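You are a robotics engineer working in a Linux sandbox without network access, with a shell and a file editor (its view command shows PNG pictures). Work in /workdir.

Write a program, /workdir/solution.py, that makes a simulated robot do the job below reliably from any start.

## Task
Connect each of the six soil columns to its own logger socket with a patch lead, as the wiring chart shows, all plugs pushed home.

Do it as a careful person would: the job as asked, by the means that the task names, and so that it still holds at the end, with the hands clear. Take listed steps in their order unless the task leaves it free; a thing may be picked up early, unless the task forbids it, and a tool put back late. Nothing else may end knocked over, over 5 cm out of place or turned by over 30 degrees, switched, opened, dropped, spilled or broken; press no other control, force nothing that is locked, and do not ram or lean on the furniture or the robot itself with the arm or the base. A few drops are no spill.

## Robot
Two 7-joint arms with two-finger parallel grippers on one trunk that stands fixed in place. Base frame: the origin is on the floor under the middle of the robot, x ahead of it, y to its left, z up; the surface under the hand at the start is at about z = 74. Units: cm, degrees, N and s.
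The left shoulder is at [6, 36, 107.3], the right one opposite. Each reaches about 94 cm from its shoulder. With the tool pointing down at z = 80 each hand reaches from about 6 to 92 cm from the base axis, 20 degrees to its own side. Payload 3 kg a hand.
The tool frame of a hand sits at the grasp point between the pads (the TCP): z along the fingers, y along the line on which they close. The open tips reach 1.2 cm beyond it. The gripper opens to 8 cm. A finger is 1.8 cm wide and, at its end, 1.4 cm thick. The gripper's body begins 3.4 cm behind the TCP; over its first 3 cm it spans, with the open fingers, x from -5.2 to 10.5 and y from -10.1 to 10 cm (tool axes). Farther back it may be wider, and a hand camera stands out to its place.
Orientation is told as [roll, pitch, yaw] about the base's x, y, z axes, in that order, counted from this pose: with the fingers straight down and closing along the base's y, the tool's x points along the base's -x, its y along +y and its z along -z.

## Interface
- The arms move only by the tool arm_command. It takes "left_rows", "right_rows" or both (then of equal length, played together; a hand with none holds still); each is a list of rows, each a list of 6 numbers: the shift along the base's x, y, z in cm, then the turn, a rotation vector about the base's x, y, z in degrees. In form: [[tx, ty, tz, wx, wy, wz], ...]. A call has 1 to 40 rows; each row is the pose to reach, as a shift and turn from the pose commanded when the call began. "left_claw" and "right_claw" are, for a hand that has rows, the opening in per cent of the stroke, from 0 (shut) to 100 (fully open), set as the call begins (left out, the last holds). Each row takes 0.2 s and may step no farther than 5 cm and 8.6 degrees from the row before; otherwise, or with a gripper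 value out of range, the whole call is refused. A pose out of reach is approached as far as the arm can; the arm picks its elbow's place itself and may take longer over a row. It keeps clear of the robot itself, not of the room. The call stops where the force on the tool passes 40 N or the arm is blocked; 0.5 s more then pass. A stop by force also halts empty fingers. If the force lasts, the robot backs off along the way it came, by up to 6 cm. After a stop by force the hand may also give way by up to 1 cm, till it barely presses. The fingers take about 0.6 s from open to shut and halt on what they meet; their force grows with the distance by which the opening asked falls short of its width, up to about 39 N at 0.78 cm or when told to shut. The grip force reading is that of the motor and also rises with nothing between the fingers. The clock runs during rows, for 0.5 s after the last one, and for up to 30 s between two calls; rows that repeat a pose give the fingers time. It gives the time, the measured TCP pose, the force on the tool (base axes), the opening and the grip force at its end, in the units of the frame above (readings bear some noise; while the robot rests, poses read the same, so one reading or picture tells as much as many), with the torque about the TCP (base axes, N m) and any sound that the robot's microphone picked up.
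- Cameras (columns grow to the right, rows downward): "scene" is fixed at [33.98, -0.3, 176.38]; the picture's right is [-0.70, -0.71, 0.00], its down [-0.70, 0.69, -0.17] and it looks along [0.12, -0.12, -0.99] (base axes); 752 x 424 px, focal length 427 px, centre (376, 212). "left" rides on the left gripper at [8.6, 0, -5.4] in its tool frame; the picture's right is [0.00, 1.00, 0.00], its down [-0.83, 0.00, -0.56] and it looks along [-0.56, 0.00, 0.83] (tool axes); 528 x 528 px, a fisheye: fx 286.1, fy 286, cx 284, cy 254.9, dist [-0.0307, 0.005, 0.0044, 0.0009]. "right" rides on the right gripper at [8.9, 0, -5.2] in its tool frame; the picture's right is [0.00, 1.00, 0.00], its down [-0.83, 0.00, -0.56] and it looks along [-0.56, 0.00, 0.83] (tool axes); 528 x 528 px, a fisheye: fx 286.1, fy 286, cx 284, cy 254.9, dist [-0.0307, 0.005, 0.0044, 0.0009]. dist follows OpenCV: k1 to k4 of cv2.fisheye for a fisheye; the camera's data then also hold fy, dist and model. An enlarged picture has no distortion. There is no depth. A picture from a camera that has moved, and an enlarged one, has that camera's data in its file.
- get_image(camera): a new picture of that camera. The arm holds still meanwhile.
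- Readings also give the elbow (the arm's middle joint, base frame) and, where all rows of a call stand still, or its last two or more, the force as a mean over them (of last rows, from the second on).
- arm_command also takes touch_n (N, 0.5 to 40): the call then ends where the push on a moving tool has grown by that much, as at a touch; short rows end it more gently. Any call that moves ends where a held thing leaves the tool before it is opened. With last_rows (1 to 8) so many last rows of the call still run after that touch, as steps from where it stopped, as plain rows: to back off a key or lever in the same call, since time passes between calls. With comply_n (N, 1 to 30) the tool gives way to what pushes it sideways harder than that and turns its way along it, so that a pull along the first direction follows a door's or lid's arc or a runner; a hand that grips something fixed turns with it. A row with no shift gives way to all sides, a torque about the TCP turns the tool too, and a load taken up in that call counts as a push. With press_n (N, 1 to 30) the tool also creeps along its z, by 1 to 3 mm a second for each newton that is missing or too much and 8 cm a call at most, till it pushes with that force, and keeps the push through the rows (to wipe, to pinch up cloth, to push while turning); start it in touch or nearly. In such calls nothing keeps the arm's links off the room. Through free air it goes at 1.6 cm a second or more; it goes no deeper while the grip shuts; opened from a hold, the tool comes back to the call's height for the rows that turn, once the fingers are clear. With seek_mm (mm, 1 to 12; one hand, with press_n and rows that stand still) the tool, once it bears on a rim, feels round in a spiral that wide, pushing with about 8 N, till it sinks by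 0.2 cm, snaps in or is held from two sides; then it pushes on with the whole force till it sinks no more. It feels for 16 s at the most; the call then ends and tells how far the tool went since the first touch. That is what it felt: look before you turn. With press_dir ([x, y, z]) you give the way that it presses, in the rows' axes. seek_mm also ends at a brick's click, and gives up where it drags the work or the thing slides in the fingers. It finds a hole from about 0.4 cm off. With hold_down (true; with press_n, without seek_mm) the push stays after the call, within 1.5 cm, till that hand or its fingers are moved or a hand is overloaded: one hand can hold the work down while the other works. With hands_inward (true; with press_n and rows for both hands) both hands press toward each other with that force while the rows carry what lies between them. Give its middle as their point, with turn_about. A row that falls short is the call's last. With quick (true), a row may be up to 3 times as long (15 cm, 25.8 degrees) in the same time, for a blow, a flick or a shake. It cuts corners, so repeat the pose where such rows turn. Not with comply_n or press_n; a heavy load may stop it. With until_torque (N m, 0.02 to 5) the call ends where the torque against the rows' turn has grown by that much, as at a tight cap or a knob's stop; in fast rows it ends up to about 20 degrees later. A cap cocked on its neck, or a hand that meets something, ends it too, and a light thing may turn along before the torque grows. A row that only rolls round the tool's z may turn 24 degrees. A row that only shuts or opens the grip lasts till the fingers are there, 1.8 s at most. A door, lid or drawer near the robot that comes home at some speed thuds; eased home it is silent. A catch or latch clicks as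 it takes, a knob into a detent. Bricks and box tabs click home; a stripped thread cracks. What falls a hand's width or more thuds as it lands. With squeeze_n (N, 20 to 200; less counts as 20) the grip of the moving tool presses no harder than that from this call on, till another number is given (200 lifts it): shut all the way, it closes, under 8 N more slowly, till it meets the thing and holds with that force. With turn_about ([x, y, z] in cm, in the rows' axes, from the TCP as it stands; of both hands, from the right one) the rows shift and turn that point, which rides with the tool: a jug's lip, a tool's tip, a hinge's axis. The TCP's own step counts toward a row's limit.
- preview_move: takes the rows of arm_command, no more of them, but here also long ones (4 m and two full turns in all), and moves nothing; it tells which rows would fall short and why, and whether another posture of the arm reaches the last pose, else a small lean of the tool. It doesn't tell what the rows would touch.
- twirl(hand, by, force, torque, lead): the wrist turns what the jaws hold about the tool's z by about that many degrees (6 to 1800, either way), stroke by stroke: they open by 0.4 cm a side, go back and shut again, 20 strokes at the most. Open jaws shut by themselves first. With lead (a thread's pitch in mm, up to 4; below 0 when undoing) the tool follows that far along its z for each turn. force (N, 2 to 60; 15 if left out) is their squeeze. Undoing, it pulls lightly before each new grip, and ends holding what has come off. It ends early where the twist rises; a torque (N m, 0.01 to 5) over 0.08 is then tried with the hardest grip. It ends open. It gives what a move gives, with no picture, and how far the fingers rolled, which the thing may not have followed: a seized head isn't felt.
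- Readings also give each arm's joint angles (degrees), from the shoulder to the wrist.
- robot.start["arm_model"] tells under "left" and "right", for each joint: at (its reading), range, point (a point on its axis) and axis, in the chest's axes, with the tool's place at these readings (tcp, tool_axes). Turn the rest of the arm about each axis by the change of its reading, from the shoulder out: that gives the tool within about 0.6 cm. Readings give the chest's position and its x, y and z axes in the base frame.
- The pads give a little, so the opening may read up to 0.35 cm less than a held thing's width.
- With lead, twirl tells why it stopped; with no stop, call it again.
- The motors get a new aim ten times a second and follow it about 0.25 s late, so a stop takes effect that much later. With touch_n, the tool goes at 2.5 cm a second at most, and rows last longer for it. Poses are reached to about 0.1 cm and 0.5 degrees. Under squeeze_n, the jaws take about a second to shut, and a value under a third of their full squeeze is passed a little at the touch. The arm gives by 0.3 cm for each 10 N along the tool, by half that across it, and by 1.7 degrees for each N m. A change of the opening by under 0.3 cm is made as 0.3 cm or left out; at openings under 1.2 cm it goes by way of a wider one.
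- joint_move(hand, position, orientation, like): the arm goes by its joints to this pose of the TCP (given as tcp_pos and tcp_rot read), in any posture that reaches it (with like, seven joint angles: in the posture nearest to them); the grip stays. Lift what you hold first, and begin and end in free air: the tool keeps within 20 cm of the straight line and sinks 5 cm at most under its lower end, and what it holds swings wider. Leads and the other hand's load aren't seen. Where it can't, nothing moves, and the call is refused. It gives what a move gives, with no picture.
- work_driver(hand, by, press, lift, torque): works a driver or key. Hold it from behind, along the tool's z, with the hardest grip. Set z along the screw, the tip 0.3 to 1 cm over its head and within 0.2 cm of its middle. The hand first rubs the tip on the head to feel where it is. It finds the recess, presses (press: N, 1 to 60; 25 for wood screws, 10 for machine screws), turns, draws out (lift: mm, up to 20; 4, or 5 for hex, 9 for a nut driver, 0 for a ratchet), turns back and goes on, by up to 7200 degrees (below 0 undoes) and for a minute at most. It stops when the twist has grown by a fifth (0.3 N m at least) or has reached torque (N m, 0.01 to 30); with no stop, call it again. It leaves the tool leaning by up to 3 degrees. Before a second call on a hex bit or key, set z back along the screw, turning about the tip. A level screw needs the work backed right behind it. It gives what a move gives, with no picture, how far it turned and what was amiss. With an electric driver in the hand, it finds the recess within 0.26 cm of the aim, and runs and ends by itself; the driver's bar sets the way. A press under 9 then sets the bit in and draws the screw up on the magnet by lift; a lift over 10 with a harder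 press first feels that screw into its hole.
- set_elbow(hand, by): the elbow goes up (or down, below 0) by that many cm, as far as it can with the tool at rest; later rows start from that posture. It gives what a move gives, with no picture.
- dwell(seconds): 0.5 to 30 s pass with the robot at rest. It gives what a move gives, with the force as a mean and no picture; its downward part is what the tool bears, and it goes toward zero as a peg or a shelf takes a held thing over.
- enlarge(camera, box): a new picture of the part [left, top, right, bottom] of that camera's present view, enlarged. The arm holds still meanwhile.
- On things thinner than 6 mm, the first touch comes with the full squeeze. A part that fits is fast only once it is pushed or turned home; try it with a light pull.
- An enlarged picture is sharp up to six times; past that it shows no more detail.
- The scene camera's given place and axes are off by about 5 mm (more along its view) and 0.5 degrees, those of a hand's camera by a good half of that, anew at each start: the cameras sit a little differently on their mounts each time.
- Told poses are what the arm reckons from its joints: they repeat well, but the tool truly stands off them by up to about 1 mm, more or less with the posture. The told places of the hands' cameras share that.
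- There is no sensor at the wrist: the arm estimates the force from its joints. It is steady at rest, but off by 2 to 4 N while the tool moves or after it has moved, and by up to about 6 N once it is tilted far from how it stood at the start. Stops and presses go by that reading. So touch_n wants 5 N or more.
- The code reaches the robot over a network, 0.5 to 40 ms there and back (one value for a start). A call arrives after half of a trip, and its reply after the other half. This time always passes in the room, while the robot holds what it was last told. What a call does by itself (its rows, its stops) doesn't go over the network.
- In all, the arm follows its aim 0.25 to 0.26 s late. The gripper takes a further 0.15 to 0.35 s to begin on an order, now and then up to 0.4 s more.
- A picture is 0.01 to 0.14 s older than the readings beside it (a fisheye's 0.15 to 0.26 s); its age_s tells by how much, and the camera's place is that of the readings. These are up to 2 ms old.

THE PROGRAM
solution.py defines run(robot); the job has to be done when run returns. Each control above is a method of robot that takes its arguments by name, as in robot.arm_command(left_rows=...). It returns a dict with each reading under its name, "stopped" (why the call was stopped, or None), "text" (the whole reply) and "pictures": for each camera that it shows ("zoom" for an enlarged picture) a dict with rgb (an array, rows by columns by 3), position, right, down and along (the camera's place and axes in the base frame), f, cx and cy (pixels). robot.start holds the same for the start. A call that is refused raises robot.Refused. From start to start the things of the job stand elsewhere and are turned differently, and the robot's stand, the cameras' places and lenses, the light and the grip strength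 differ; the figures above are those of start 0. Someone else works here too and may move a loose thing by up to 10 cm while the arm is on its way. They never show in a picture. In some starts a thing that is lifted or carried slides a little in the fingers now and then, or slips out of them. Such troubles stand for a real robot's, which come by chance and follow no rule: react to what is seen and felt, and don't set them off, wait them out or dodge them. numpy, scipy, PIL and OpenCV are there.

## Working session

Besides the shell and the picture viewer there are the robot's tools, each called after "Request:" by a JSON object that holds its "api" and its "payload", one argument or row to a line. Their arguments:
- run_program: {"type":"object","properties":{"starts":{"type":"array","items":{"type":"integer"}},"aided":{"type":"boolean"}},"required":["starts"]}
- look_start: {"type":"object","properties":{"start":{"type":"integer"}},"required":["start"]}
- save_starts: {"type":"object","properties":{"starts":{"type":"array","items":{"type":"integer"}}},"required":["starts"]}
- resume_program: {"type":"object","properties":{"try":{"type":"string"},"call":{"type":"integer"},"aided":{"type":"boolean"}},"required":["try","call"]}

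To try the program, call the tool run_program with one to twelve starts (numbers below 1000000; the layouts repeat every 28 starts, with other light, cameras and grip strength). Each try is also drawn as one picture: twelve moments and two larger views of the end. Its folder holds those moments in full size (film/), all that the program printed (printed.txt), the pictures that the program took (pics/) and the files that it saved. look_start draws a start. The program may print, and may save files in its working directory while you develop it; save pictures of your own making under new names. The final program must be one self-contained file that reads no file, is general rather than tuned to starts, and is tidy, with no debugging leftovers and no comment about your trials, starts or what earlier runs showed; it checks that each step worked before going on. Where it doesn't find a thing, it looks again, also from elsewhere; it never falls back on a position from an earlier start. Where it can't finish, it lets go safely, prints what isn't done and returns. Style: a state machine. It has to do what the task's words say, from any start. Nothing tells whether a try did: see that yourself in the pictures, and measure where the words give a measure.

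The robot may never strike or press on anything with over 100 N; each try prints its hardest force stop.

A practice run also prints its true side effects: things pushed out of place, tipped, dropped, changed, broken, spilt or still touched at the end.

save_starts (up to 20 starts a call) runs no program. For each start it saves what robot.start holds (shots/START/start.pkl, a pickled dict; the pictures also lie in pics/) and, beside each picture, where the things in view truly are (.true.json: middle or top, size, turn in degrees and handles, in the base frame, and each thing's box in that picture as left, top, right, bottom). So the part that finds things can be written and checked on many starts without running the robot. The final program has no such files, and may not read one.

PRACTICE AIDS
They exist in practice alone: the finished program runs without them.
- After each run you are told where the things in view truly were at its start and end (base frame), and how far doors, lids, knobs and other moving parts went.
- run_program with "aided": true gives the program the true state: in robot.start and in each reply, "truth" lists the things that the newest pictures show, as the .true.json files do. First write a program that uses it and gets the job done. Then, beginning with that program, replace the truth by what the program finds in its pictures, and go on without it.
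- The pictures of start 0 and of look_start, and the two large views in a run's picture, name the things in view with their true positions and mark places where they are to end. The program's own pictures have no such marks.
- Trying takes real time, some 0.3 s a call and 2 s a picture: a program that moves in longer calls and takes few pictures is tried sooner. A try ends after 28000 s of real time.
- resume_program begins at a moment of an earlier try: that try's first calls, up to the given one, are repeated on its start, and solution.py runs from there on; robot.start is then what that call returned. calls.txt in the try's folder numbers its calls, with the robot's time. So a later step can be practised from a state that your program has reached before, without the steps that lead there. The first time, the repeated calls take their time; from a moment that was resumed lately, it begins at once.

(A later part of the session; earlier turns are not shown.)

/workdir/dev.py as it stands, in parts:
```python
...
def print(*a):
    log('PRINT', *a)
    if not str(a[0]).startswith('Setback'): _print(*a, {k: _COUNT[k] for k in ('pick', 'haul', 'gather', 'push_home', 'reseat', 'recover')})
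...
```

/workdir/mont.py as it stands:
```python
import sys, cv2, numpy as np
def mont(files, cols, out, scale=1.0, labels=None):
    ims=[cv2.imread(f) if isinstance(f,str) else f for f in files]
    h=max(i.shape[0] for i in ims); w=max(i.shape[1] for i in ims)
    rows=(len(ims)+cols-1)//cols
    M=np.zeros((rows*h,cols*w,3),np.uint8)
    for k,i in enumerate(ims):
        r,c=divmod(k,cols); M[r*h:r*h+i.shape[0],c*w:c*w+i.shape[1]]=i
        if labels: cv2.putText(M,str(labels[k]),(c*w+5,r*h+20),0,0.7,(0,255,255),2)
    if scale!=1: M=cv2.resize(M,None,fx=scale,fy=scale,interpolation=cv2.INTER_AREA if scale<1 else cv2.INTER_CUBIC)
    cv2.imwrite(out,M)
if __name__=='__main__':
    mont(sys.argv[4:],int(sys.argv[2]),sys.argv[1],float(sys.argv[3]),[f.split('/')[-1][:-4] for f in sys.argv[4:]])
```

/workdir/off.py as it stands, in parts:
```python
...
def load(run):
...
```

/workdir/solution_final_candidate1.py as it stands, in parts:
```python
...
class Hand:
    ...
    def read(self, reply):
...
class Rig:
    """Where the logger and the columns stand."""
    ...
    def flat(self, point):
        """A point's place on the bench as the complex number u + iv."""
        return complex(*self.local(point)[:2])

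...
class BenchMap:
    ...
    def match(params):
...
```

View /workdir/v/a.png

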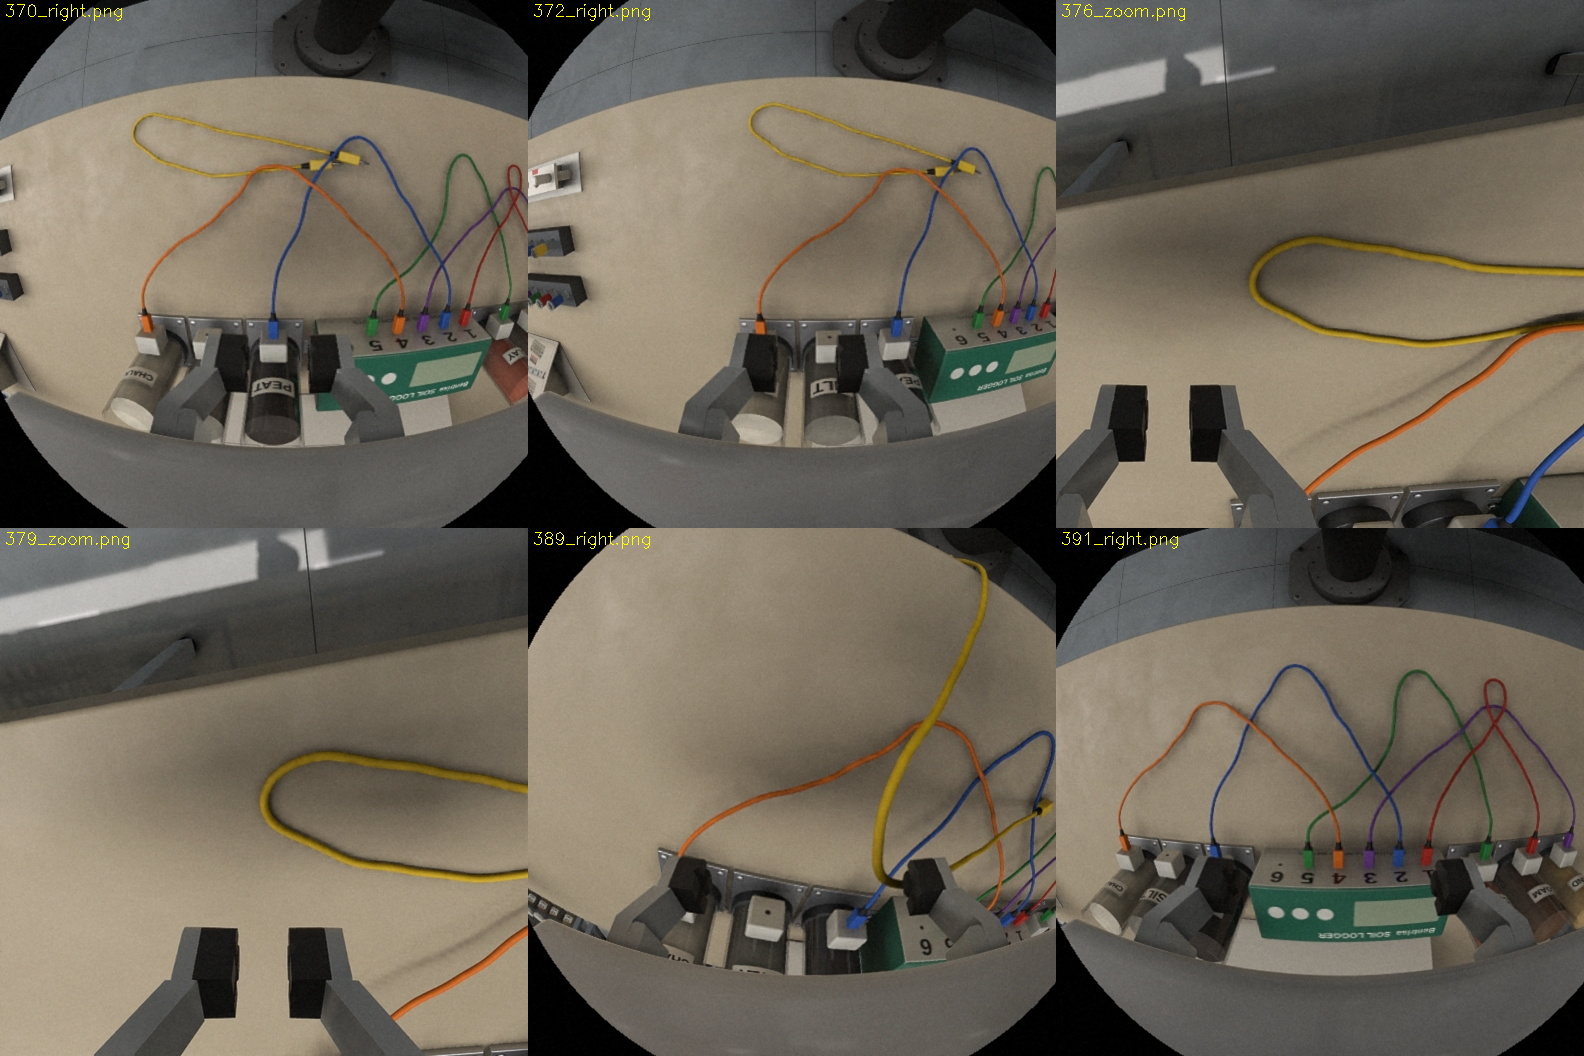

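View /workdir/runs/032_start153/film/09_956s.png

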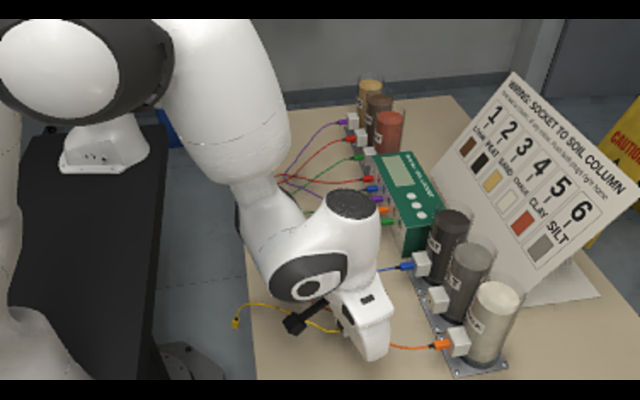

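```bash
cd /workdir && cat off.py; grep -h -A14 "choose_laying" runs/029_start135/log.txt | cut -c1-220 | head -50; ls runs | tr '\n' ' ' | cut -c1-3000
```

```text
import pickle, json, time, sys, glob
exec(''.join(open(p).read() for p in sorted(glob.glob('/workdir/src/*.py'))))
from mont import mont
def load(run):
    d=glob.glob(f'/workdir/runs/{run:03d}_*')[0] if isinstance(run,int) else run
    out=[]
    with open(d+'/P.pkl','rb') as f:
        while True:
            try: it=pickle.load(f)
            except EOFError: break
            out.append(it)
    return out
def view_of(it):
    v=View.__new__(View); vars(v).update(it['view']); v.rgb=cv2.imdecode(it['png'],1).astype(np.float32); return v
def bgr(a): return np.clip(a,0,255).astype(np.uint8)[...,::-1].copy()
   choose_laying ([55.91, -33.96, 74.6], ([53.84, -26.24, 104.0], 8.05, 18.00), ([62.63, -59.08, 76.8], 8.05, 18.00))
#85 t202 r locate_cable<haul n11  gap>1.4 -> [ 75.38 -53.5   91.98] y7.4 t17.9 F [-0.3 -0.5  0.2] gap 1.4  ['head pan, tilt: [-13.7, 46.1]']  
#86 t206 r locate_cable<haul n5 {'touch_n': 10.0} gap>1.4 -> [ 75.41 -53.48  83.35] y7.4 t17.8 F [-0.2  0.2 -0.4] gap 1.4  ['head pan, tilt: [-13.7, 46.1]']  
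#87 pic r close_map<locate_cable<haul
#88 t209 r locate_cable<haul n7  gap>1.4 -> [ 74.81 -49.07  92.02] y7.4 t18.1 F [ 0.6 -0.7 -1.2] gap 1.4  ['head pan, tilt: [-13.7, 46.1]']  
#89 t213 r locate_cable<haul n5 {'touch_n': 10.0} gap>1.4 -> [ 74.83 -49.06  83.45] y7.4 t18.1 F [-0.8  1.2  0.1] gap 1.4  ['head pan, tilt: [-13.7, 46.1]']  
#90 pic r close_map<locate_cable<haul
   locate_cable [75.05, -49.37, 74.2]
#91 t216 r grasp<haul n4 {'touch_n': 10.0}  -> [ 75.02 -49.37  78.36] y7.3 t18.1 F [-0.3 -0.4 -0.1] gap 1.4  ['head pan, tilt: [-13.7, 46.1]']  
#92 t218 r grasp<haul n8 {'touch_n': 7.0}  -> [ 75.06 -49.33  75.9 ] y7.9 t18.1 F [-0.7  0.3  0.5] gap 1.4  ['head pan, tilt: [-13.7, 46.1]']  
#93 t220 r grasp<haul n7 {'touch_n': 7.0}  -> [ 75.06 -49.4   75.43] y7.4 t18.1 F [ 0.2  0.3 -0.5] gap 1.38  ['head pan, tilt: [-13.7, 46.1]']  
#94 t222 r set_gap<grasp<haul n6  gap>0.0 -> [ 75.05 -49.39  75.43] y7.4 t18.1 F [ 0.2  0.5 -0.8] gap 0.23  ['head pan, tilt: [-13.7, 46.1]']  
#95 t248 r haul n19 {'touch_n': 10.0}  -> [ 53.83 -26.29 103.92] y7.8 t17.7 F [ 0.4 -0.3 -1.6] gap 0.21  ['head pan, tilt: [-13.7, 46.1]']  
#96 t266 r haul n13 {'touch_n': 10.0}  -> [ 62.59 -59.04  76.87] y8.5 t18.1 F [-0.1 -0.4 -1. ] gap 0.21  ['head pan, tilt: [-13.7, 46.1]']  
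#97 t269 r set_gap<let_go<haul n6  gap>8.0 -> [ 62.58 -59.04  76.88] y8.4 t18.1 F [ 0.  -0.6 -0.9] gap 8.0  ['head pan, tilt: [-13.7, 46.1]']  
--
   choose_laying ([54.66, -13.96, 74.6], ([52.6, -6.23, 103.7], 9.44, 0.00), ([61.31, -38.79, 76.58], 9.44, 0.00))
#149 t402 r locate_cable<haul n11  gap>1.4 -> [ 46.42 -50.35  91.98] y-22.7 t0.1 F [ 0.9 -0.2 -1.3] gap 1.4  ['head pan, tilt: [-13.7, 46.1]']  
#150 t407 r locate_cable<haul n5 {'touch_n': 10.0} gap>1.4 -> [ 46.45 -50.43  83.22] y-22.6 t-0.0 F [0.5 1.3 0.4] gap 1.4  ['head pan, tilt: [-13.7, 46.1]']  
#151 pic r close_map<locate_cable<haul
#152 t409 r locate_cable<haul n7  gap>1.4 -> [ 48.31 -46.22  91.93] y-22.6 t-0.0 F [-0.9  0.2 -0.9] gap 1.4  ['head pan, tilt: [-13.7, 46.1]']  
#153 t414 r locate_cable<haul n5 {'touch_n': 10.0} gap>1.4 -> [ 48.2  -46.22  83.24] y-22.6 t-0.0 F [ 0.8  0.9 -0.1] gap 1.4  ['head pan, tilt: [-13.7, 46.1]']  
#154 pic r close_map<locate_cable<haul
   locate_cable [48.07, -46.53, 74.2]
#155 t417 r grasp<haul n4 {'touch_n': 10.0}  -> [ 48.04 -46.54  78.21] y-22.6 t-0.1 F [ 0.3 -0.1  0.4] gap 1.4  ['head pan, tilt: [-13.7, 46.1]']  
#156 t419 r grasp<haul n8 {'touch_n': 7.0}  -> [ 48.04 -46.52  75.59] y-22.6 t-0.0 F [0.4 0.9 0.6] gap 1.4  ['head pan, tilt: [-13.7, 46.1]']  
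#157 t421 r grasp<haul n6 {'touch_n': 7.0}  -> [ 48.09 -46.54  75.22] y-22.6 t-0.0 F [ 0.1 -1.4  0.9] gap 1.38  ['head pan, tilt: [-13.7, 46.1]']  
#158 t423 r set_gap<grasp<haul n6  gap>0.0 -> [ 48.09 -46.53  75.23] y-22.6 t-0.0 F [ 0.7 -1.2 -0.3] gap 0.23  ['head pan, tilt: [-13.7, 46.1]']  
#159 t451 r haul n21 {'touch_n': 10.0}  -> [ 52.62  -6.27 103.68] y9.4 t-0.1 F [ 0.6  0.1 -2.2] gap 0.23  ['head pan, tilt: [-13.7, 46.1]']  
#160 t470 r haul n13 {'touch_n': 10.0}  -> [ 61.31 -38.75  76.55] y9.4 t-0.1 F [ 0.   0.9 -1.7] gap 0.23  ['head pan, tilt: [-13.7, 46.1]']  
#161 t472 r set_gap<let_go<haul n6  gap>8.0 -> [ 61.31 -38.72  76.56] y9.4 t0.1 F [ 0.8 -0.1 -1.7] gap 8.0  ['head pan, tilt: [-13.7, 46.1]']  
--
   choose_laying ([58.42, 6.04, 74.6], ([58.42, 6.04, 82.7], 59.98, 18.00), ([60.77, 10.11, 76.8], 59.98, 18.00))
#226 t640 l locate_cable<haul n16  gap>2.7 -> [67.97 11.63 92.  ] y31.4 t18.0 F [-1.8  1.9  0. ] gap 2.65  ['head pan, tilt: [-13.7, 46.1]']  
#227 t644 l locate_cable<haul n5 {'touch_n': 10.0} gap>2.7 -> [68.05 11.69 83.39] y31.4 t18.1 F [-0.9  1.4  1.3] gap 2.65  ['head pan, tilt: [-13.7, 46.1]']  
#228 pic l close_map<locate_cable<haul
#229 t646 l locate_cable<haul n7  gap>2.7 -> [72.09  9.87 91.99] y31.4 t18.1 F [-1.6  1.4  0. ] gap 2.65  ['head pan, tilt: [-13.7, 46.1]']  
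#230 t651 l locate_cable<haul n5 {'touch_n': 10.0} gap>2.7 -> [72.09  9.93 83.44] y31.4 t18.1 F [-1.3  1.1  2. ] gap 2.65  ['head pan, tilt: [-13.7, 46.1]']  
#231 pic l close_map<locate_cable<haul
   locate_cable [72.31, 9.85, 74.5]
#232 t654 l grasp<haul n4 {'touch_n': 10.0}  -> [72.37  9.83 78.46] y31.4 t18.1 F [-0.6  0.9  1.2] gap 2.65  ['head pan, tilt: [-13.7, 46.1]']  
#233 t656 l grasp<haul n8 {'touch_n': 7.0}  -> [72.33  9.83 75.79] y31.4 t17.6 F [-1.4  1.9  2.2] gap 2.65  ['head pan, tilt: [-13.7, 46.1]']  
#234 t658 l grasp<haul n6 {'touch_n': 7.0}  -> [72.24  9.85 75.44] y31.5 t18.0 F [-0.9  1.6  1.7] gap 2.65  ['head pan, tilt: [-13.7, 46.1]']  
#235 t660 l set_gap<grasp<haul n6  gap>0.0 -> [72.24  9.85 75.44] y31.5 t18.0 F [-1.1  1.5  1.1] gap 0.23  ['head pan, tilt: [-13.7, 46.1]']  
#236 t669 l haul n10 {'touch_n': 10.0}  -> [58.45  6.01 82.68] y59.6 t17.8 F [ 0.1  2.9 -0.2] gap 0.23  ['head pan, tilt: [-13.7, 46.1]']  
#237 t673 l haul n4 {'touch_n': 10.0}  -> [60.8  10.15 76.82] y60.0 t18.2 F [-1.3 -0.1  0.9] gap 0.23  ['head pan, tilt: [-13.7, 46.1]']  
#238 t675 l set_gap<let_go<haul n6  gap>8.0 -> [60.8  10.14 76.83] y60.0 t18.2 F [-1.2 -0.1  1. ] gap 8.0  ['head pan, tilt: [-13.7, 46.1]']  
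--
   choose_laying ([54.67, -11.96, 74.6], ([54.67, -11.96, 91.7], -90.02, 0.00), ([54.67, 1.74, 76.58], -90.02, 0.00))
#267 t745 l locate_cable<haul n9  gap>1.4 -> [63.17 10.74 92.02] y-37.1 t-0.2 F [-0.8 -0.5  0.6] gap 1.4  ['head pan, tilt: [-13.7, 46.1]']  
002_start1 004_start0 005_start0 006_start0 007_start0 008_start0 008_start1 008_start2 008_start3 008_start5 008_start7 009_start0 010_start0 011_start0 012_start0 013_start2 014_start0 014_start1 015_start30 015_start31 015_start32 015_start33 015_start34 015_start35 015_start36 015_start37 015_start38 015_start39 015_start40 015_start41 016_start42 016_start43 016_start44 016_start45 016_start46 016_start47 016_start48 016_start49 016_start50 016_start51 016_start52 016_start53 017_start54 017_start55 017_start56 017_start57 017_start58 017_start59 017_start60 017_start61 017_start62 017_start63 017_start64 017_start65 018_start66 018_start67 018_start68 018_start69 018_start70 018_start71 018_start72 018_start73 018_start74 018_start75 018_start76 018_start77 019_start78 019_start79 019_start80 019_start81 019_start82 019_start83 019_start84 019_start85 019_start86 019_start87 019_start88 019_start89 020_start100 020_start101 020_start90 020_start91 020_start92 020_start93 020_start94 020_start95 020_start96 020_start97 020_start98 020_start99 021_start102 021_start103 021_start104 021_start105 021_start106 021_start107 021_start108 021_start109 021_start110 021_start111 021_start112 021_start114 022_start109 023_start109 024_start109 025_start81 026_start106 026_start109 026_start134 026_start137 026_start162 026_start165 027_start113 027_start115 027_start116 027_start117 027_start118 027_start119 027_start120 027_start121 027_start122 027_start123 027_start124 027_start125 028_start124 028_start126 028_start127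 028_start128 028_start129 028_start130 028_start131 028_start132 028_start133 028_start135 028_start136 028_start138 029_start135 029_start139 029_start140 029_start141 029_start142 029_start143 029_start144 029_start145 029_start146 029_start147 029_start148 029_start163 030_start163 031_start135 032_start149 032_start150 032_start151 032_start152 032_start153 032_start154 032_start155 032_start156 032_start157 032_start158 032_start159 032_start160 
```

```bash
cd /workdir && cat > t48.py <<'E'
# whole-lead layings: plan and outcome
from off import *
import re
rows=[]
for d in sorted(glob.glob('runs/02[01]_*')+glob.glob('runs/02[6-9]_*')):
    try: L=open(d+'/log.txt').read().split('\n')
    except: continue
    P=load(d); rigs=[p['note'].get('rig') for p in P if p['note'].get('rig')]
    rig=Rig(*rigs[-1])
    for i,l in enumerate(L):
        if 'choose_laying' not in l or not l.startswith('   '): continue
        q=[float(x) for x in re.findall(r'-?\d+\.?\d*',l)]
        land,start,end=rig.flat(np.array(q[0:3])),rig.flat(np.array(q[3:6])),rig.flat(np.array(q[8:11]))
        if abs(land-start)<5: continue
        way=(start-end)/abs(start-end)
        seen=None; n=None; ok=True
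        for m in L[i+1:]:
            if m.startswith('!! SET'): ok=False; break
            mm=re.match(r'#(\d+) pic . overview',m)
            if mm: n=int(mm.group(1))
            if 'loose_plugs' in m and n:
                z=[float(x) for x in re.findall(r'-?\d+\.?\d*',m)]
                seen=[(rig.flat(np.array(z[k:k+3])),z[k+3],z[k+4]) for k in range(0,min(len(z),12),6)]
            if m.startswith(('== pick','== haul')): break
        if not ok or seen is None: continue
        rel=[(s[0]-land)/way for s in seen]
        rows.append((d[5:],n,land,start,end,np.angle(way,deg=True),rel,seen,q[7]))
pickle.dump(rows,open('lays.pkl','wb'))
for r in rows:
    print(f"{r[0]:13s} {r[1]:4d} land({r[2].real:5.1f},{r[2].imag:5.1f}) start_u {r[3].real:5.1f} way {r[5]:5.0f} tilt {r[8]:.0f} rel",' '.join(f'({z.real:5.1f},{z.imag:5.1f})' for z in r[6]),' min u %.1f'%min([s[0].real for s in r[7]] or [99]))
E
python3 t48.py
```

```text
Traceback (most recent call last):
  File "/workdir/t48.py", line 13, in <module>
    land,start,end=rig.flat(np.array(q[0:3])),rig.flat(np.array(q[3:6])),rig.flat(np.array(q[8:11]))
                                                                         ~~~~~~~~^^^^^^^^^^^^^^^^^^^
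  File "<string>", line 365, in flat
  File "<string>", line 358, in local
ValueError: operands could not be broadcast together with shapes (2,) (3,) 
```

```bash
cd /workdir && sed -i 's/np.array(q\[8:11\])/np.array(q[8:11] if len(q)>=13 else [0,0,0])/; s/        if abs(land-start)<5: continue/        if abs(land-start)<5 or len(q)<13: continue/' t48.py && python3 t48.py
```

```text
026_start106   235 land(-21.0, -4.0) start_u -21.0 way   -90 tilt 0 rel ( -0.4, -4.1) ( -2.6,  5.6)  min u -25.1
026_start106   298 land(-19.8, 18.0) start_u -21.8 way  -105 tilt 0 rel ( -0.8, -5.4) ( -1.2,  4.6)  min u -24.8
026_start109    55 land(-21.0, -6.0) start_u -21.0 way   -90 tilt 0 rel ( -0.7, -2.9) ( -1.2,  5.6)  min u -23.9
026_start109   118 land(-21.0, -2.0) start_u -23.1 way  -105 tilt 0 rel ( -0.8, -0.2) ( -2.2, -5.1)  min u -25.4
026_start109   182 land(-19.8, 18.0) start_u -21.8 way  -105 tilt 0 rel ( -1.2, -4.5) ( -0.6,  2.5)  min u -23.8
026_start109   294 land(-19.8,  2.0) start_u -21.8 way   105 tilt 0 rel ( -0.7,  3.5) ( -1.0, -3.7)  min u -22.9
026_start134   101 land(-23.5, -4.0) start_u -27.5 way   120 tilt 0 rel ( -0.6, -7.0) ( -0.7,  3.3)  min u -26.0
026_start134   215 land(-22.2, 12.0) start_u -26.2 way  -120 tilt 0 rel ( -2.4,  1.1) ( -0.0, -1.9)  min u -23.9
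026_start134   301 land(-18.5, 18.0) start_u -20.6 way  -105 tilt 0 rel ( -0.9, -5.5) ( -1.3,  4.7)  min u -23.6
026_start137    55 land(-21.0, -6.0) start_u -21.0 way   -90 tilt 0 rel ( -0.7, -3.3) ( -1.1,  5.1)  min u -24.3
026_start137   118 land(-21.0, -2.0) start_u -23.1 way  -105 tilt 0 rel (  0.0,  1.1) ( -2.7, -5.3)  min u -25.4
026_start137   184 land(-19.7, 18.0) start_u -21.8 way  -105 tilt 0 rel ( -1.1, -4.5) ( -0.4,  2.4)  min u -23.8
026_start137   296 land(-19.7,  2.0) start_u -21.8 way   105 tilt 0 rel ( -0.8,  3.9) ( -0.8, -3.3)  min u -23.3
026_start162   104 land(-19.7,-22.0) start_u -19.7 way    90 tilt 0 rel ( -0.8,  4.4) (  6.2, -4.7)  min u -24.1
026_start162   217 land(-21.0, -4.0) start_u -23.1 way  -105 tilt 0 rel ( -0.3, -1.8) ( -3.0,  6.0)  min u -22.7
026_start162   299 land(-19.8, 18.0) start_u -21.8 way  -105 tilt 0 rel ( -0.4, -3.6) ( -1.9,  4.5)  min u -23.1
026_start162   363 land(-19.8, 18.0) start_u -21.8 way  -105 tilt 0 rel ( -1.1, -4.1) ( -0.9,  2.3)  min u -23.4
026_start165    55 land(-21.0, -6.0) start_u -21.0 way   -90 tilt 0 rel ( -0.9,  3.7) ( -1.1, -4.0)  min u -25.0
026_start165   118 land(-21.0, -2.0) start_u -23.1 way  -105 tilt 0 rel ( -0.1,  1.4) ( -2.9, -5.5)  min u -25.6
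026_start165   182 land(-19.7, 18.0) start_u -21.8 way  -105 tilt 0 rel (  3.5,  2.1) ( -0.8, -3.9)  min u -23.3
026_start165   294 land(-23.5, -2.0) start_u -27.5 way   120 tilt 0 rel ( -0.7, -2.7) ( -0.9,  4.2)  min u -26.7
027_start113   101 land(-21.0, -8.0) start_u -23.1 way   105 tilt 0 rel ( -1.1, -3.8) ( -0.6,  3.4)  min u -24.1
027_start113   214 land(-21.0, 20.0) start_u -25.0 way  -120 tilt 0 rel ( -1.2,  4.0) ( -0.5, -5.1)  min u -25.2
027_start113   284 land(-22.3,  4.0) start_u -22.2 way   -90 tilt 0 rel ( -1.1, -4.2) ( -0.8,  5.2)  min u -26.5
027_start115   108 land(-18.5, 18.0) start_u -18.5 way   -90 tilt 0 rel ( -1.0, -3.4) ( -1.2,  5.2)  min u -21.9
027_start115   222 land(-21.0,  4.0) start_u -21.0 way    90 tilt 0 rel ( -1.2, -4.5) ( -0.5,  4.0)  min u -25.0
027_start115   300 land(-21.0,  4.0) start_u -23.1 way   105 tilt 0 rel ( -5.1,  1.1) ( -2.8,  2.7)  min u -22.9
027_start116    55 land(-21.0, -8.0) start_u -23.1 way   105 tilt 10 rel ( -0.7,  2.1) ( -0.9, -4.1)  min u -22.9
027_start116   142 land(-19.8, -6.0) start_u -19.8 way    90 tilt 0 rel ( -2.1,  3.9) (  1.6, -1.0)  min u -23.7
027_start116   206 land(-22.2, -8.0) start_u -22.2 way    90 tilt 0 rel ( -1.6, -4.8) ( -0.3,  3.4)  min u -25.7
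027_start116   322 land(-19.7, -2.0) start_u -23.7 way  -120 tilt 18 rel (  1.2,  2.0) (  1.2, -3.7)  min u -23.6
027_start116   386 land(-21.0, 18.0) start_u -23.1 way  -105 tilt 0 rel ( -0.3, -0.5) ( -2.3,  5.3)  min u -21.4
027_start117   105 land(-21.0, -0.0) start_u -23.1 way  -105 tilt 18 rel ( -0.6,  0.8) ( -2.7, -5.2)  min u -25.3
027_start117   171 land(-23.5, 18.0) start_u -27.5 way  -120 tilt 0 rel ( -8.1,  5.2) (  0.5, -1.0)  min u -24.6
027_start117   284 land(-19.7,-22.0) start_u -19.8 way    90 tilt 10 rel ( -1.3,  3.4) ( -0.6, -4.2)  min u -23.2
027_start117   349 land(-19.8,-18.0) start_u -21.8 way   105 tilt 0 rel (  3.4, -2.0) ( -1.3,  5.1)  min u -24.3
027_start118   103 land(-21.0,-20.0) start_u -21.0 way    90 tilt 0 rel ( -0.9,  3.6) ( -1.0, -4.5)  min u -24.6
027_start118   217 land(-21.0, 38.0) start_u -21.0 way    90 tilt 0 rel ( -3.0, -8.9) ( -0.6,  1.8)  min u -22.8
027_start118   329 land(-21.0, 14.0) start_u -23.1 way  -105 tilt 0 rel ( -6.2,  4.3) ( -1.0,  6.9)  min u -15.2
027_start119    54 land(-19.8,-10.0) start_u -21.8 way   105 tilt 0 rel ( -1.3, -7.3) ( -1.1,  3.5)  min u -22.8
027_start119   160 land(-18.5,-22.0) start_u -20.6 way   105 tilt 0 rel ( -1.1,  1.1) ( -1.8, -2.1)  min u -19.3
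027_start119   274 land(-19.7, 18.0) start_u -23.8 way  -120 tilt 0 rel ( -2.5, -5.3) ( -1.1, 16.5)  min u -23.1
027_start120    55 land(-18.5,  8.0) start_u -20.6 way  -105 tilt 18 rel ( -0.4,  0.5) ( -1.1, -7.1)  min u -25.1
027_start120   118 land(-19.7, 18.0) start_u -21.8 way  -105 tilt 0 rel ( -0.7,  2.6) ( -1.2, -7.3)  min u -26.5
027_start120   183 land(-19.7, 18.0) start_u -21.8 way  -105 tilt 0 rel ( -0.8, -3.4) ( -1.0,  3.8)  min u -22.8
027_start120   250 land(-23.5, -2.0) start_u -27.5 way   120 tilt 18 rel ( -1.1, -6.7) ( -2.3,  2.8)  min u -24.8
027_start120   318 land(-19.8,-20.0) start_u -21.8 way   105 tilt 0 rel ( -1.7,  6.2) ( -1.5, -5.6)  min u -25.3
027_start121    55 land(-21.0, -0.0) start_u -23.1 way  -105 tilt 18 rel (  0.3,  2.0) ( -0.4, -3.5)  min u -24.3
027_start121   123 land(-22.3,  2.0) start_u -26.2 way  -120 tilt 0 rel ( -0.8, -4.1) ( -1.4,  8.3)  min u -25.4
027_start121   205 land(-22.2, 12.0) start_u -22.3 way   -90 tilt 0 rel ( -1.5, -4.3) ( -1.2,  5.2)  min u -26.5
027_start121   323 land(-22.3,  2.0) start_u -24.3 way   105 tilt 0 rel ( -0.6,  0.2) ( -0.6, -2.9)  min u -22.3
027_start122    54 land(-21.0,-14.0) start_u -25.0 way   120 tilt 18 rel ( -1.3,  2.6) ( -0.1, -4.3)  min u -22.6
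027_start122   119 land(-21.0,-18.0) start_u -21.0 way    90 tilt 0 rel ( -1.4, -4.4) ( -1.8,  4.6)  min u -25.6
027_start122   248 land(-18.5, 18.0) start_u -22.5 way  -120 tilt 18 rel ( -1.4, -3.7) (  0.7,  2.2)  min u -21.0
027_start122   333 land(-19.8, -0.0) start_u -21.8 way  -105 tilt 0 rel ( -2.3, -4.1) ( -0.4,  3.6)  min u -23.1
027_start122   400 land(-23.5, 18.0) start_u -27.5 way  -120 tilt 0 rel ( -1.1,  3.4) ( -1.1, -4.2)  min u -26.6
027_start123   100 land(-23.5, -2.0) start_u -27.5 way   120 tilt 0 rel ( -0.7, -3.8) ( -0.9,  4.7)  min u -27.1
027_start123   261 land(-23.5,  0.0) start_u -27.5 way  -120 tilt 0 rel ( -0.0,  2.3) ( -1.4, -4.3)  min u -26.5
027_start123   324 land(-19.7, 18.0) start_u -21.8 way  -105 tilt 0 rel (  0.1, -1.3) ( -2.8,  3.9)  min u -21.0
027_start124   169 land(-23.5, 20.0) start_u -27.5 way  -120 tilt 10 rel ( -0.7,  3.2) ( -1.3, -3.3)  min u -25.7
027_start124   233 land(-19.7, 18.0) start_u -21.8 way  -105 tilt 0 rel ( -0.8, -4.3) ( -1.8,  2.9)  min u -23.7
027_start124   388 land(-19.7,-22.0) start_u -19.7 way    90 tilt 0 rel ( -1.7,  6.3) ( -0.9, -4.0)  min u -26.0
027_start124   559 land(-19.8,-18.0) start_u -21.8 way   105 tilt 0 rel ( -1.5,  4.8) (  2.7, -2.3)  min u -24.0
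027_start125   103 land(-22.3,  4.0) start_u -24.3 way  -105 tilt 0 rel ( -0.6,  2.3) ( -1.1, -4.9)  min u -26.7
027_start125   167 land(-22.3,  4.0) start_u -24.3 way  -105 tilt 0 rel ( -1.8,  0.0) ( -1.1,  3.7)  min u -21.8
027_start125   281 land(-21.0, -0.0) start_u -23.1 way   105 tilt 0 rel ( -0.5, -3.9) ( -1.6,  4.4)  min u -24.8
027_start125   347 land(-22.2, -2.0) start_u -24.3 way   105 tilt 0 rel (  0.5,  1.8) (  0.3, -5.3)  min u -24.1
028_start124   155 land(-23.5, 20.0) start_u -27.5 way  -120 tilt 10 rel ( -0.3,  3.5) ( -2.0, -4.4)  min u -26.3
028_start124   219 land(-21.0,  4.0) start_u -23.1 way  -105 tilt 0 rel ( -2.1, -0.3) ( -4.4,  2.1)  min u -20.8
028_start124   335 land(-21.0,  2.0) start_u -23.1 way   105 tilt 0 rel ( -1.5,  4.9) ( -0.6, -2.7)  min u -25.3
028_start124   401 land(-21.0,  2.0) start_u -23.1 way   105 tilt 0 rel ( -2.3, -1.8) ( -2.3, -8.0)  min u -18.7
028_start126   101 land(-21.0,-20.0) start_u -23.1 way   105 tilt 10 rel ( -1.6,  4.2) ( -1.6, -3.4)  min u -24.7
028_start126   214 land(-23.5,  2.0) start_u -27.5 way  -120 tilt 0 rel ( -3.2, -3.5) ( -2.5,  7.5)  min u -24.9
028_start126   282 land(-23.5,  4.0) start_u -27.5 way  -120 tilt 0 rel ( -1.5,  2.7) ( -1.2, -4.6)  min u -26.9
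028_start127   101 land(-21.0,-20.0) start_u -21.0 way    90 tilt 0 rel ( -0.7, -4.0) ( -1.2,  4.6)  min u -25.6
028_start127   167 land(-21.0,  2.0) start_u -23.1 way   105 tilt 0 rel (  0.0, -0.0) (  1.2,  6.6)  min u -27.7
028_start127   281 land(-21.0, 18.0) start_u -23.1 way  -105 tilt 0 rel ( -1.4, -6.7) (  2.2,  5.7)  min u -27.1
028_start128    55 land(-23.5, 12.0) start_u -27.5 way  -120 tilt 0 rel ( -1.2,  4.0) ( -1.3, -6.5)  min u -28.5
028_start128   123 land(-19.7, 18.0) start_u -21.8 way  -105 tilt 0 rel ( -1.1, -5.0) ( -0.8,  3.7)  min u -24.3
028_start128   264 land(-22.3,  4.0) start_u -22.2 way    90 tilt 0 rel ( -1.0, -4.2) ( -0.9,  4.3)  min u -26.6
028_start128   379 land(-22.3,  2.0) start_u -22.3 way    90 tilt 0 rel ( -1.2, -4.9) ( -1.1,  3.8)  min u -26.1
028_start129    57 land(-19.7, 34.0) start_u -19.8 way    90 tilt 0 rel ( -1.2,  3.7) ( -1.0, -4.3)  min u -23.4
028_start129   281 land(-22.3, -2.0) start_u -26.2 way   120 tilt 0 rel ( -1.2, -4.0) ( -1.1,  4.3)  min u -25.4
028_start129   346 land(-22.3, -2.0) start_u -24.3 way   105 tilt 0 rel ( -0.1, -5.2) ( -1.7,  4.8)  min u -26.4
028_start130   108 land(-19.8,-14.0) start_u -19.8 way    90 tilt 0 rel ( -0.6,  3.3) ( -0.8, -4.3)  min u -23.0
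028_start130   180 land(-21.0, -6.0) start_u -21.0 way    90 tilt 0 rel ( -1.0, -3.1) ( -1.3,  4.4)  min u -25.4
028_start130   296 land(-19.7, 18.0) start_u -21.8 way  -105 tilt 0 rel (  1.2,  4.6) ( -2.4, 12.5)  min u -15.6
028_start131    55 land(-21.0,-10.0) start_u -23.1 way   105 tilt 18 rel ( -0.4, -4.8) ( -0.8,  4.0)  min u -24.7
028_start131   242 land(-19.8, 18.0) start_u -23.7 way  -120 tilt 0 rel ( -2.7, -6.2) ( -0.4,  1.3)  min u -23.8
028_start131   307 land(-19.7, 16.0) start_u -21.8 way  -105 tilt 0 rel ( -1.0, -3.5) ( -0.3,  4.2)  min u -22.9
028_start132   102 land(-21.0, 20.0) start_u -25.0 way  -120 tilt 0 rel ( -0.9, -3.0) ( -1.4,  5.0)  min u -23.1
028_start132   281 land(-21.0,-20.0) start_u -23.1 way   105 tilt 0 rel ( -1.1, -4.2) ( -1.1,  4.0)  min u -24.6
028_start133    54 land(-18.5, -8.0) start_u -20.6 way   105 tilt 0 rel ( -1.4,  7.1) ( -2.2, -5.0)  min u -25.0
028_start133   120 land(-18.5,-20.0) start_u -20.6 way   105 tilt 0 rel ( -1.3,  3.2) ( -1.4, -3.9)  min u -21.3
028_start133   278 land(-22.3, -4.0) start_u -26.3 way  -120 tilt 18 rel ( -0.1,  3.2) ( -2.0, -2.3)  min u -23.2
028_start133   343 land(-21.0, 18.0) start_u -23.1 way  -105 tilt 0 rel ( -1.5, -4.3) ( -0.3,  5.9)  min u -24.8
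028_start135   101 land(-21.0,-22.0) start_u -23.1 way   105 tilt 18 rel ( -0.4, -2.7) ( -0.4,  3.6)  min u -24.4
028_start135   165 land(-22.3, -2.0) start_u -24.3 way   105 tilt 0 rel ( -1.5, -4.9) ( -0.4,  0.2)  min u -22.3
028_start135   368 land(-22.2, 18.0) start_u -24.3 way  -105 tilt 0 rel ( -0.9, -4.0) ( -0.7,  5.4)  min u -25.9
028_start136   104 land(-19.7, 18.0) start_u -19.7 way   -90 tilt 0 rel ( -1.2, -4.2) ( -1.3,  4.4)  min u -23.9
028_start136   168 land(-23.5, 16.0) start_u -27.5 way  -120 tilt 0 rel ( -1.1,  5.4) ( -1.2, -3.5)  min u -25.9
028_start136   287 land(-23.5, -4.0) start_u -27.5 way   120 tilt 0 rel ( -0.7, -3.8) ( -1.1,  4.0)  min u -26.4
028_start136   365 land(-19.7,-12.0) start_u -21.8 way   105 tilt 0 rel ( -0.6,  4.0) ( -1.1, -4.5)  min u -23.5
028_start138   101 land(-23.5, -4.0) start_u -25.6 way   105 tilt 0 rel ( -0.6, -2.5) ( -1.3,  4.9)  min u -27.9
028_start138   227 land(-21.0, 20.0) start_u -25.0 way  -120 tilt 0 rel ( -0.7,  3.0) ( -1.1, -4.8)  min u -24.6
028_start138   348 land(-21.0,  4.0) start_u -23.1 way  -105 tilt 0 rel ( -0.9, -4.2) ( -1.0,  7.3)  min u -24.8
029_start135   101 land(-21.0,-22.0) start_u -23.1 way   105 tilt 18 rel ( -0.5, -2.7) ( -0.1,  5.8)  min u -26.6
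029_start135   165 land(-22.3, -2.0) start_u -24.3 way   105 tilt 0 rel (  1.0,  2.7) (  0.7, -5.9)  min u -25.1
029_start135   391 land(-21.0, 18.0) start_u -23.1 way  -105 tilt 10 rel ( -0.8,  1.2) ( -1.0, -3.1)  min u -23.7
029_start135   465 land(-23.5, 20.0) start_u -27.5 way  -120 tilt 0 rel ( -0.1,  2.5) ( -2.1, -5.3)  min u -27.0
029_start139    60 land(-21.0, 38.0) start_u -21.0 way    90 tilt 18 rel ( -0.4,  2.7) ( -1.6, -4.0)  min u -23.7
029_start139   127 land(-21.0,  4.0) start_u -21.0 way   -90 tilt 0 rel ( -0.9,  4.8) ( -0.6, -4.1)  min u -25.1
029_start139   306 land(-21.0,  0.0) start_u -23.1 way   105 tilt 10 rel ( -0.8, -3.5) ( -0.7,  4.1)  min u -24.8
029_start140   102 land(-21.0, 18.0) start_u -21.0 way   -90 tilt 0 rel ( -1.1, -4.2) ( -1.5,  5.0)  min u -25.2
029_start140   167 land(-19.7, 18.0) start_u -21.8 way  -105 tilt 0 rel ( -1.4, -3.4) ( -1.0,  3.1)  min u -22.7
029_start140   281 land(-21.0, -2.0) start_u -23.1 way   105 tilt 18 rel (  0.2, -4.2) ( -1.4,  4.4)  min u -24.9
029_start141   101 land(-19.7, -8.0) start_u -21.8 way   105 tilt 0 rel ( -0.9,  4.1) ( -0.4, -3.6)  min u -23.5
029_start141   264 land(-19.8, 18.0) start_u -21.8 way  -105 tilt 0 rel ( -1.1, -4.4) ( -0.8,  5.6)  min u -23.7
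029_start141   354 land(-22.3, 18.0) start_u -26.3 way  -120 tilt 0 rel ( -1.4,  4.0) ( -1.3, -4.0)  min u -25.1
029_start142   104 land(-21.0,-20.0) start_u -23.1 way   105 tilt 18 rel ( -2.0,  3.6) (  0.6, -1.0)  min u -24.0
029_start142   268 land(-21.0,  2.0) start_u -21.0 way   -90 tilt 18 rel ( -0.1,  0.7) ( -1.6, -3.8)  min u -24.8
029_start142   334 land(-19.8, 18.0) start_u -19.7 way   -90 tilt 0 rel ( -1.3, -5.4) ( -0.7,  3.6)  min u -25.2
029_start143   108 land(-18.5, 18.0) start_u -18.5 way   -90 tilt 0 rel ( -1.4, -3.2) ( -0.9,  4.5)  min u -21.7
029_start143   222 land(-22.2,  4.0) start_u -22.3 way    90 tilt 0 rel ( -0.6,  4.1) ( -1.5, -4.2)  min u -26.3
029_start143   286 land(-21.0,  2.0) start_u -23.1 way   105 tilt 0 rel ( -1.6,  4.7) ( -0.7, -3.4)  min u -25.1
029_start144    54 land(-21.0, -8.0) start_u -23.1 way   105 tilt 0 rel ( -0.5,  4.2) ( -1.6, -4.8)  min u -24.9
029_start144   147 land(-23.5, -4.0) start_u -27.5 way   120 tilt 0 rel ( -1.2, -3.3) ( -1.7,  1.7)  min u -24.1
029_start144   211 land(-22.3,-14.0) start_u -24.3 way   105 tilt 0 rel ( -0.7, -1.7) ( -1.2,  5.0)  min u -26.8
029_start144   339 land(-23.5, -0.0) start_u -27.5 way  -120 tilt 18 rel (  0.0,  1.5) ( -1.0, -4.1)  min u -26.6
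029_start144   403 land(-19.7, 18.0) start_u -21.8 way  -105 tilt 0 rel ( -0.4, -3.9) ( -1.8,  3.8)  min u -23.4
029_start145   105 land(-21.0,  0.0) start_u -23.1 way  -105 tilt 18 rel ( -0.7,  0.6) ( -1.3, -4.7)  min u -25.2
029_start145   329 land(-19.8,-22.0) start_u -19.7 way    90 tilt 10 rel ( -1.3,  3.8) ( -0.7, -4.1)  min u -23.6
029_start145   393 land(-22.2, -0.0) start_u -24.3 way   105 tilt 0 rel ( -0.3, -2.6) ( -1.7,  4.8)  min u -26.4
029_start146   102 land(-21.0,-20.0) start_u -21.0 way    90 tilt 0 rel ( -1.2,  4.3) ( -0.6, -3.9)  min u -25.3
029_start146   214 land(-21.0,  0.0) start_u -21.0 way   -90 tilt 0 rel ( -0.1,  1.2) ( -6.1, 14.3)  min u -19.8
029_start147   101 land(-21.0, -8.0) start_u -21.0 way    90 tilt 0 rel ( -0.9, -4.0) ( -0.9,  3.1)  min u -24.1
029_start147   214 land(-19.8, 18.0) start_u -23.7 way  -120 tilt 18 rel ( -4.0, -2.9) (  1.7,  2.5)  min u -20.3
029_start147   278 land(-19.7, 14.0) start_u -19.7 way   -90 tilt 0 rel ( -0.1, -3.0) ( -1.9,  4.9)  min u -22.7
029_start148    55 land(-17.3,  8.0) start_u -19.3 way  -105 tilt 18 rel ( -1.4, -8.1) ( -0.8,  0.4)  min u -24.7
029_start148   122 land(-19.8, 18.0) start_u -21.8 way  -105 tilt 0 rel ( -0.9,  2.1) ( -1.3, -6.6)  min u -25.8
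029_start148   187 land(-21.0, 18.0) start_u -23.1 way  -105 tilt 0 rel ( -1.0, -3.6) ( -1.4,  3.3)  min u -24.2
029_start148   303 land(-18.5,-22.0) start_u -20.6 way   105 tilt 18 rel ( -2.2,  2.2) ( -1.7, -3.9)  min u -20.0
029_start148   366 land(-21.0,-18.0) start_u -23.1 way   105 tilt 0 rel ( -0.0, -0.1) ( -2.5,  5.2)  min u -25.4
029_start163   114 land(-22.2,  0.0) start_u -24.3 way   105 tilt 18 rel ( -0.8,  4.3) ( -0.1, -2.7)  min u -26.2
029_start163   183 land(-23.5, -2.0) start_u -25.6 way   105 tilt 0 rel ( -0.1, -6.2) (  0.3,  2.8)  min u -26.3
029_start163   400 land(-22.2, 18.0) start_u -22.3 way   -90 tilt 0 rel ( -0.9,  4.6) ( -0.8, -0.0)  min u -22.3
029_start163   472 land(-23.5, 16.0) start_u -27.5 way  -120 tilt 0 rel (  0.2,  0.4) ( -2.2,-12.2)  min u -33.0
```

```bash
cd /workdir && python3 -c "
import cv2
im=cv2.imread('runs/032_start153/pics/389_right.png'); cv2.imwrite('v/a.png',cv2.resize(im[230:450,300:528],None,fx=4,fy=4,interpolation=cv2.INTER_CUBIC))"; cat start0/pics/000_scene.json; python3 - <<'E'
import json
for n in ('376_zoom','379_zoom'): print(json.load(open(f'/workdir/runs/032_start153/pics/{n}.json')))
E
```

```text
{"position": [33.98, -0.3, 176.38], "right": [-0.7045, -0.7097, 0.0], "down": [-0.6997, 0.6946, -0.1669], "along": [0.1184, -0.1176, -0.986], "f": 427.1, "cx": 376.0, "cy": 212.0, "age_s": 0.105}{'position': [31.7, -40.58, 88.48], 'right': [0.1739, 0.9848, -0.0017], 'down': [0.8156, -0.1431, 0.5608], 'along': [0.552, -0.0988, -0.828], 'f': 315.8, 'cx': 118.6, 'cy': 293.7, 'age_s': 0.19}
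{'position': [32.43, -36.13, 88.48], 'right': [0.1732, 0.9849, -0.0019], 'down': [0.814, -0.1421, 0.5631], 'along': [0.5543, -0.099, -0.8264], 'f': 372.6, 'cx': 270.5, 'cy': 291.9, 'age_s': 0.197}
```

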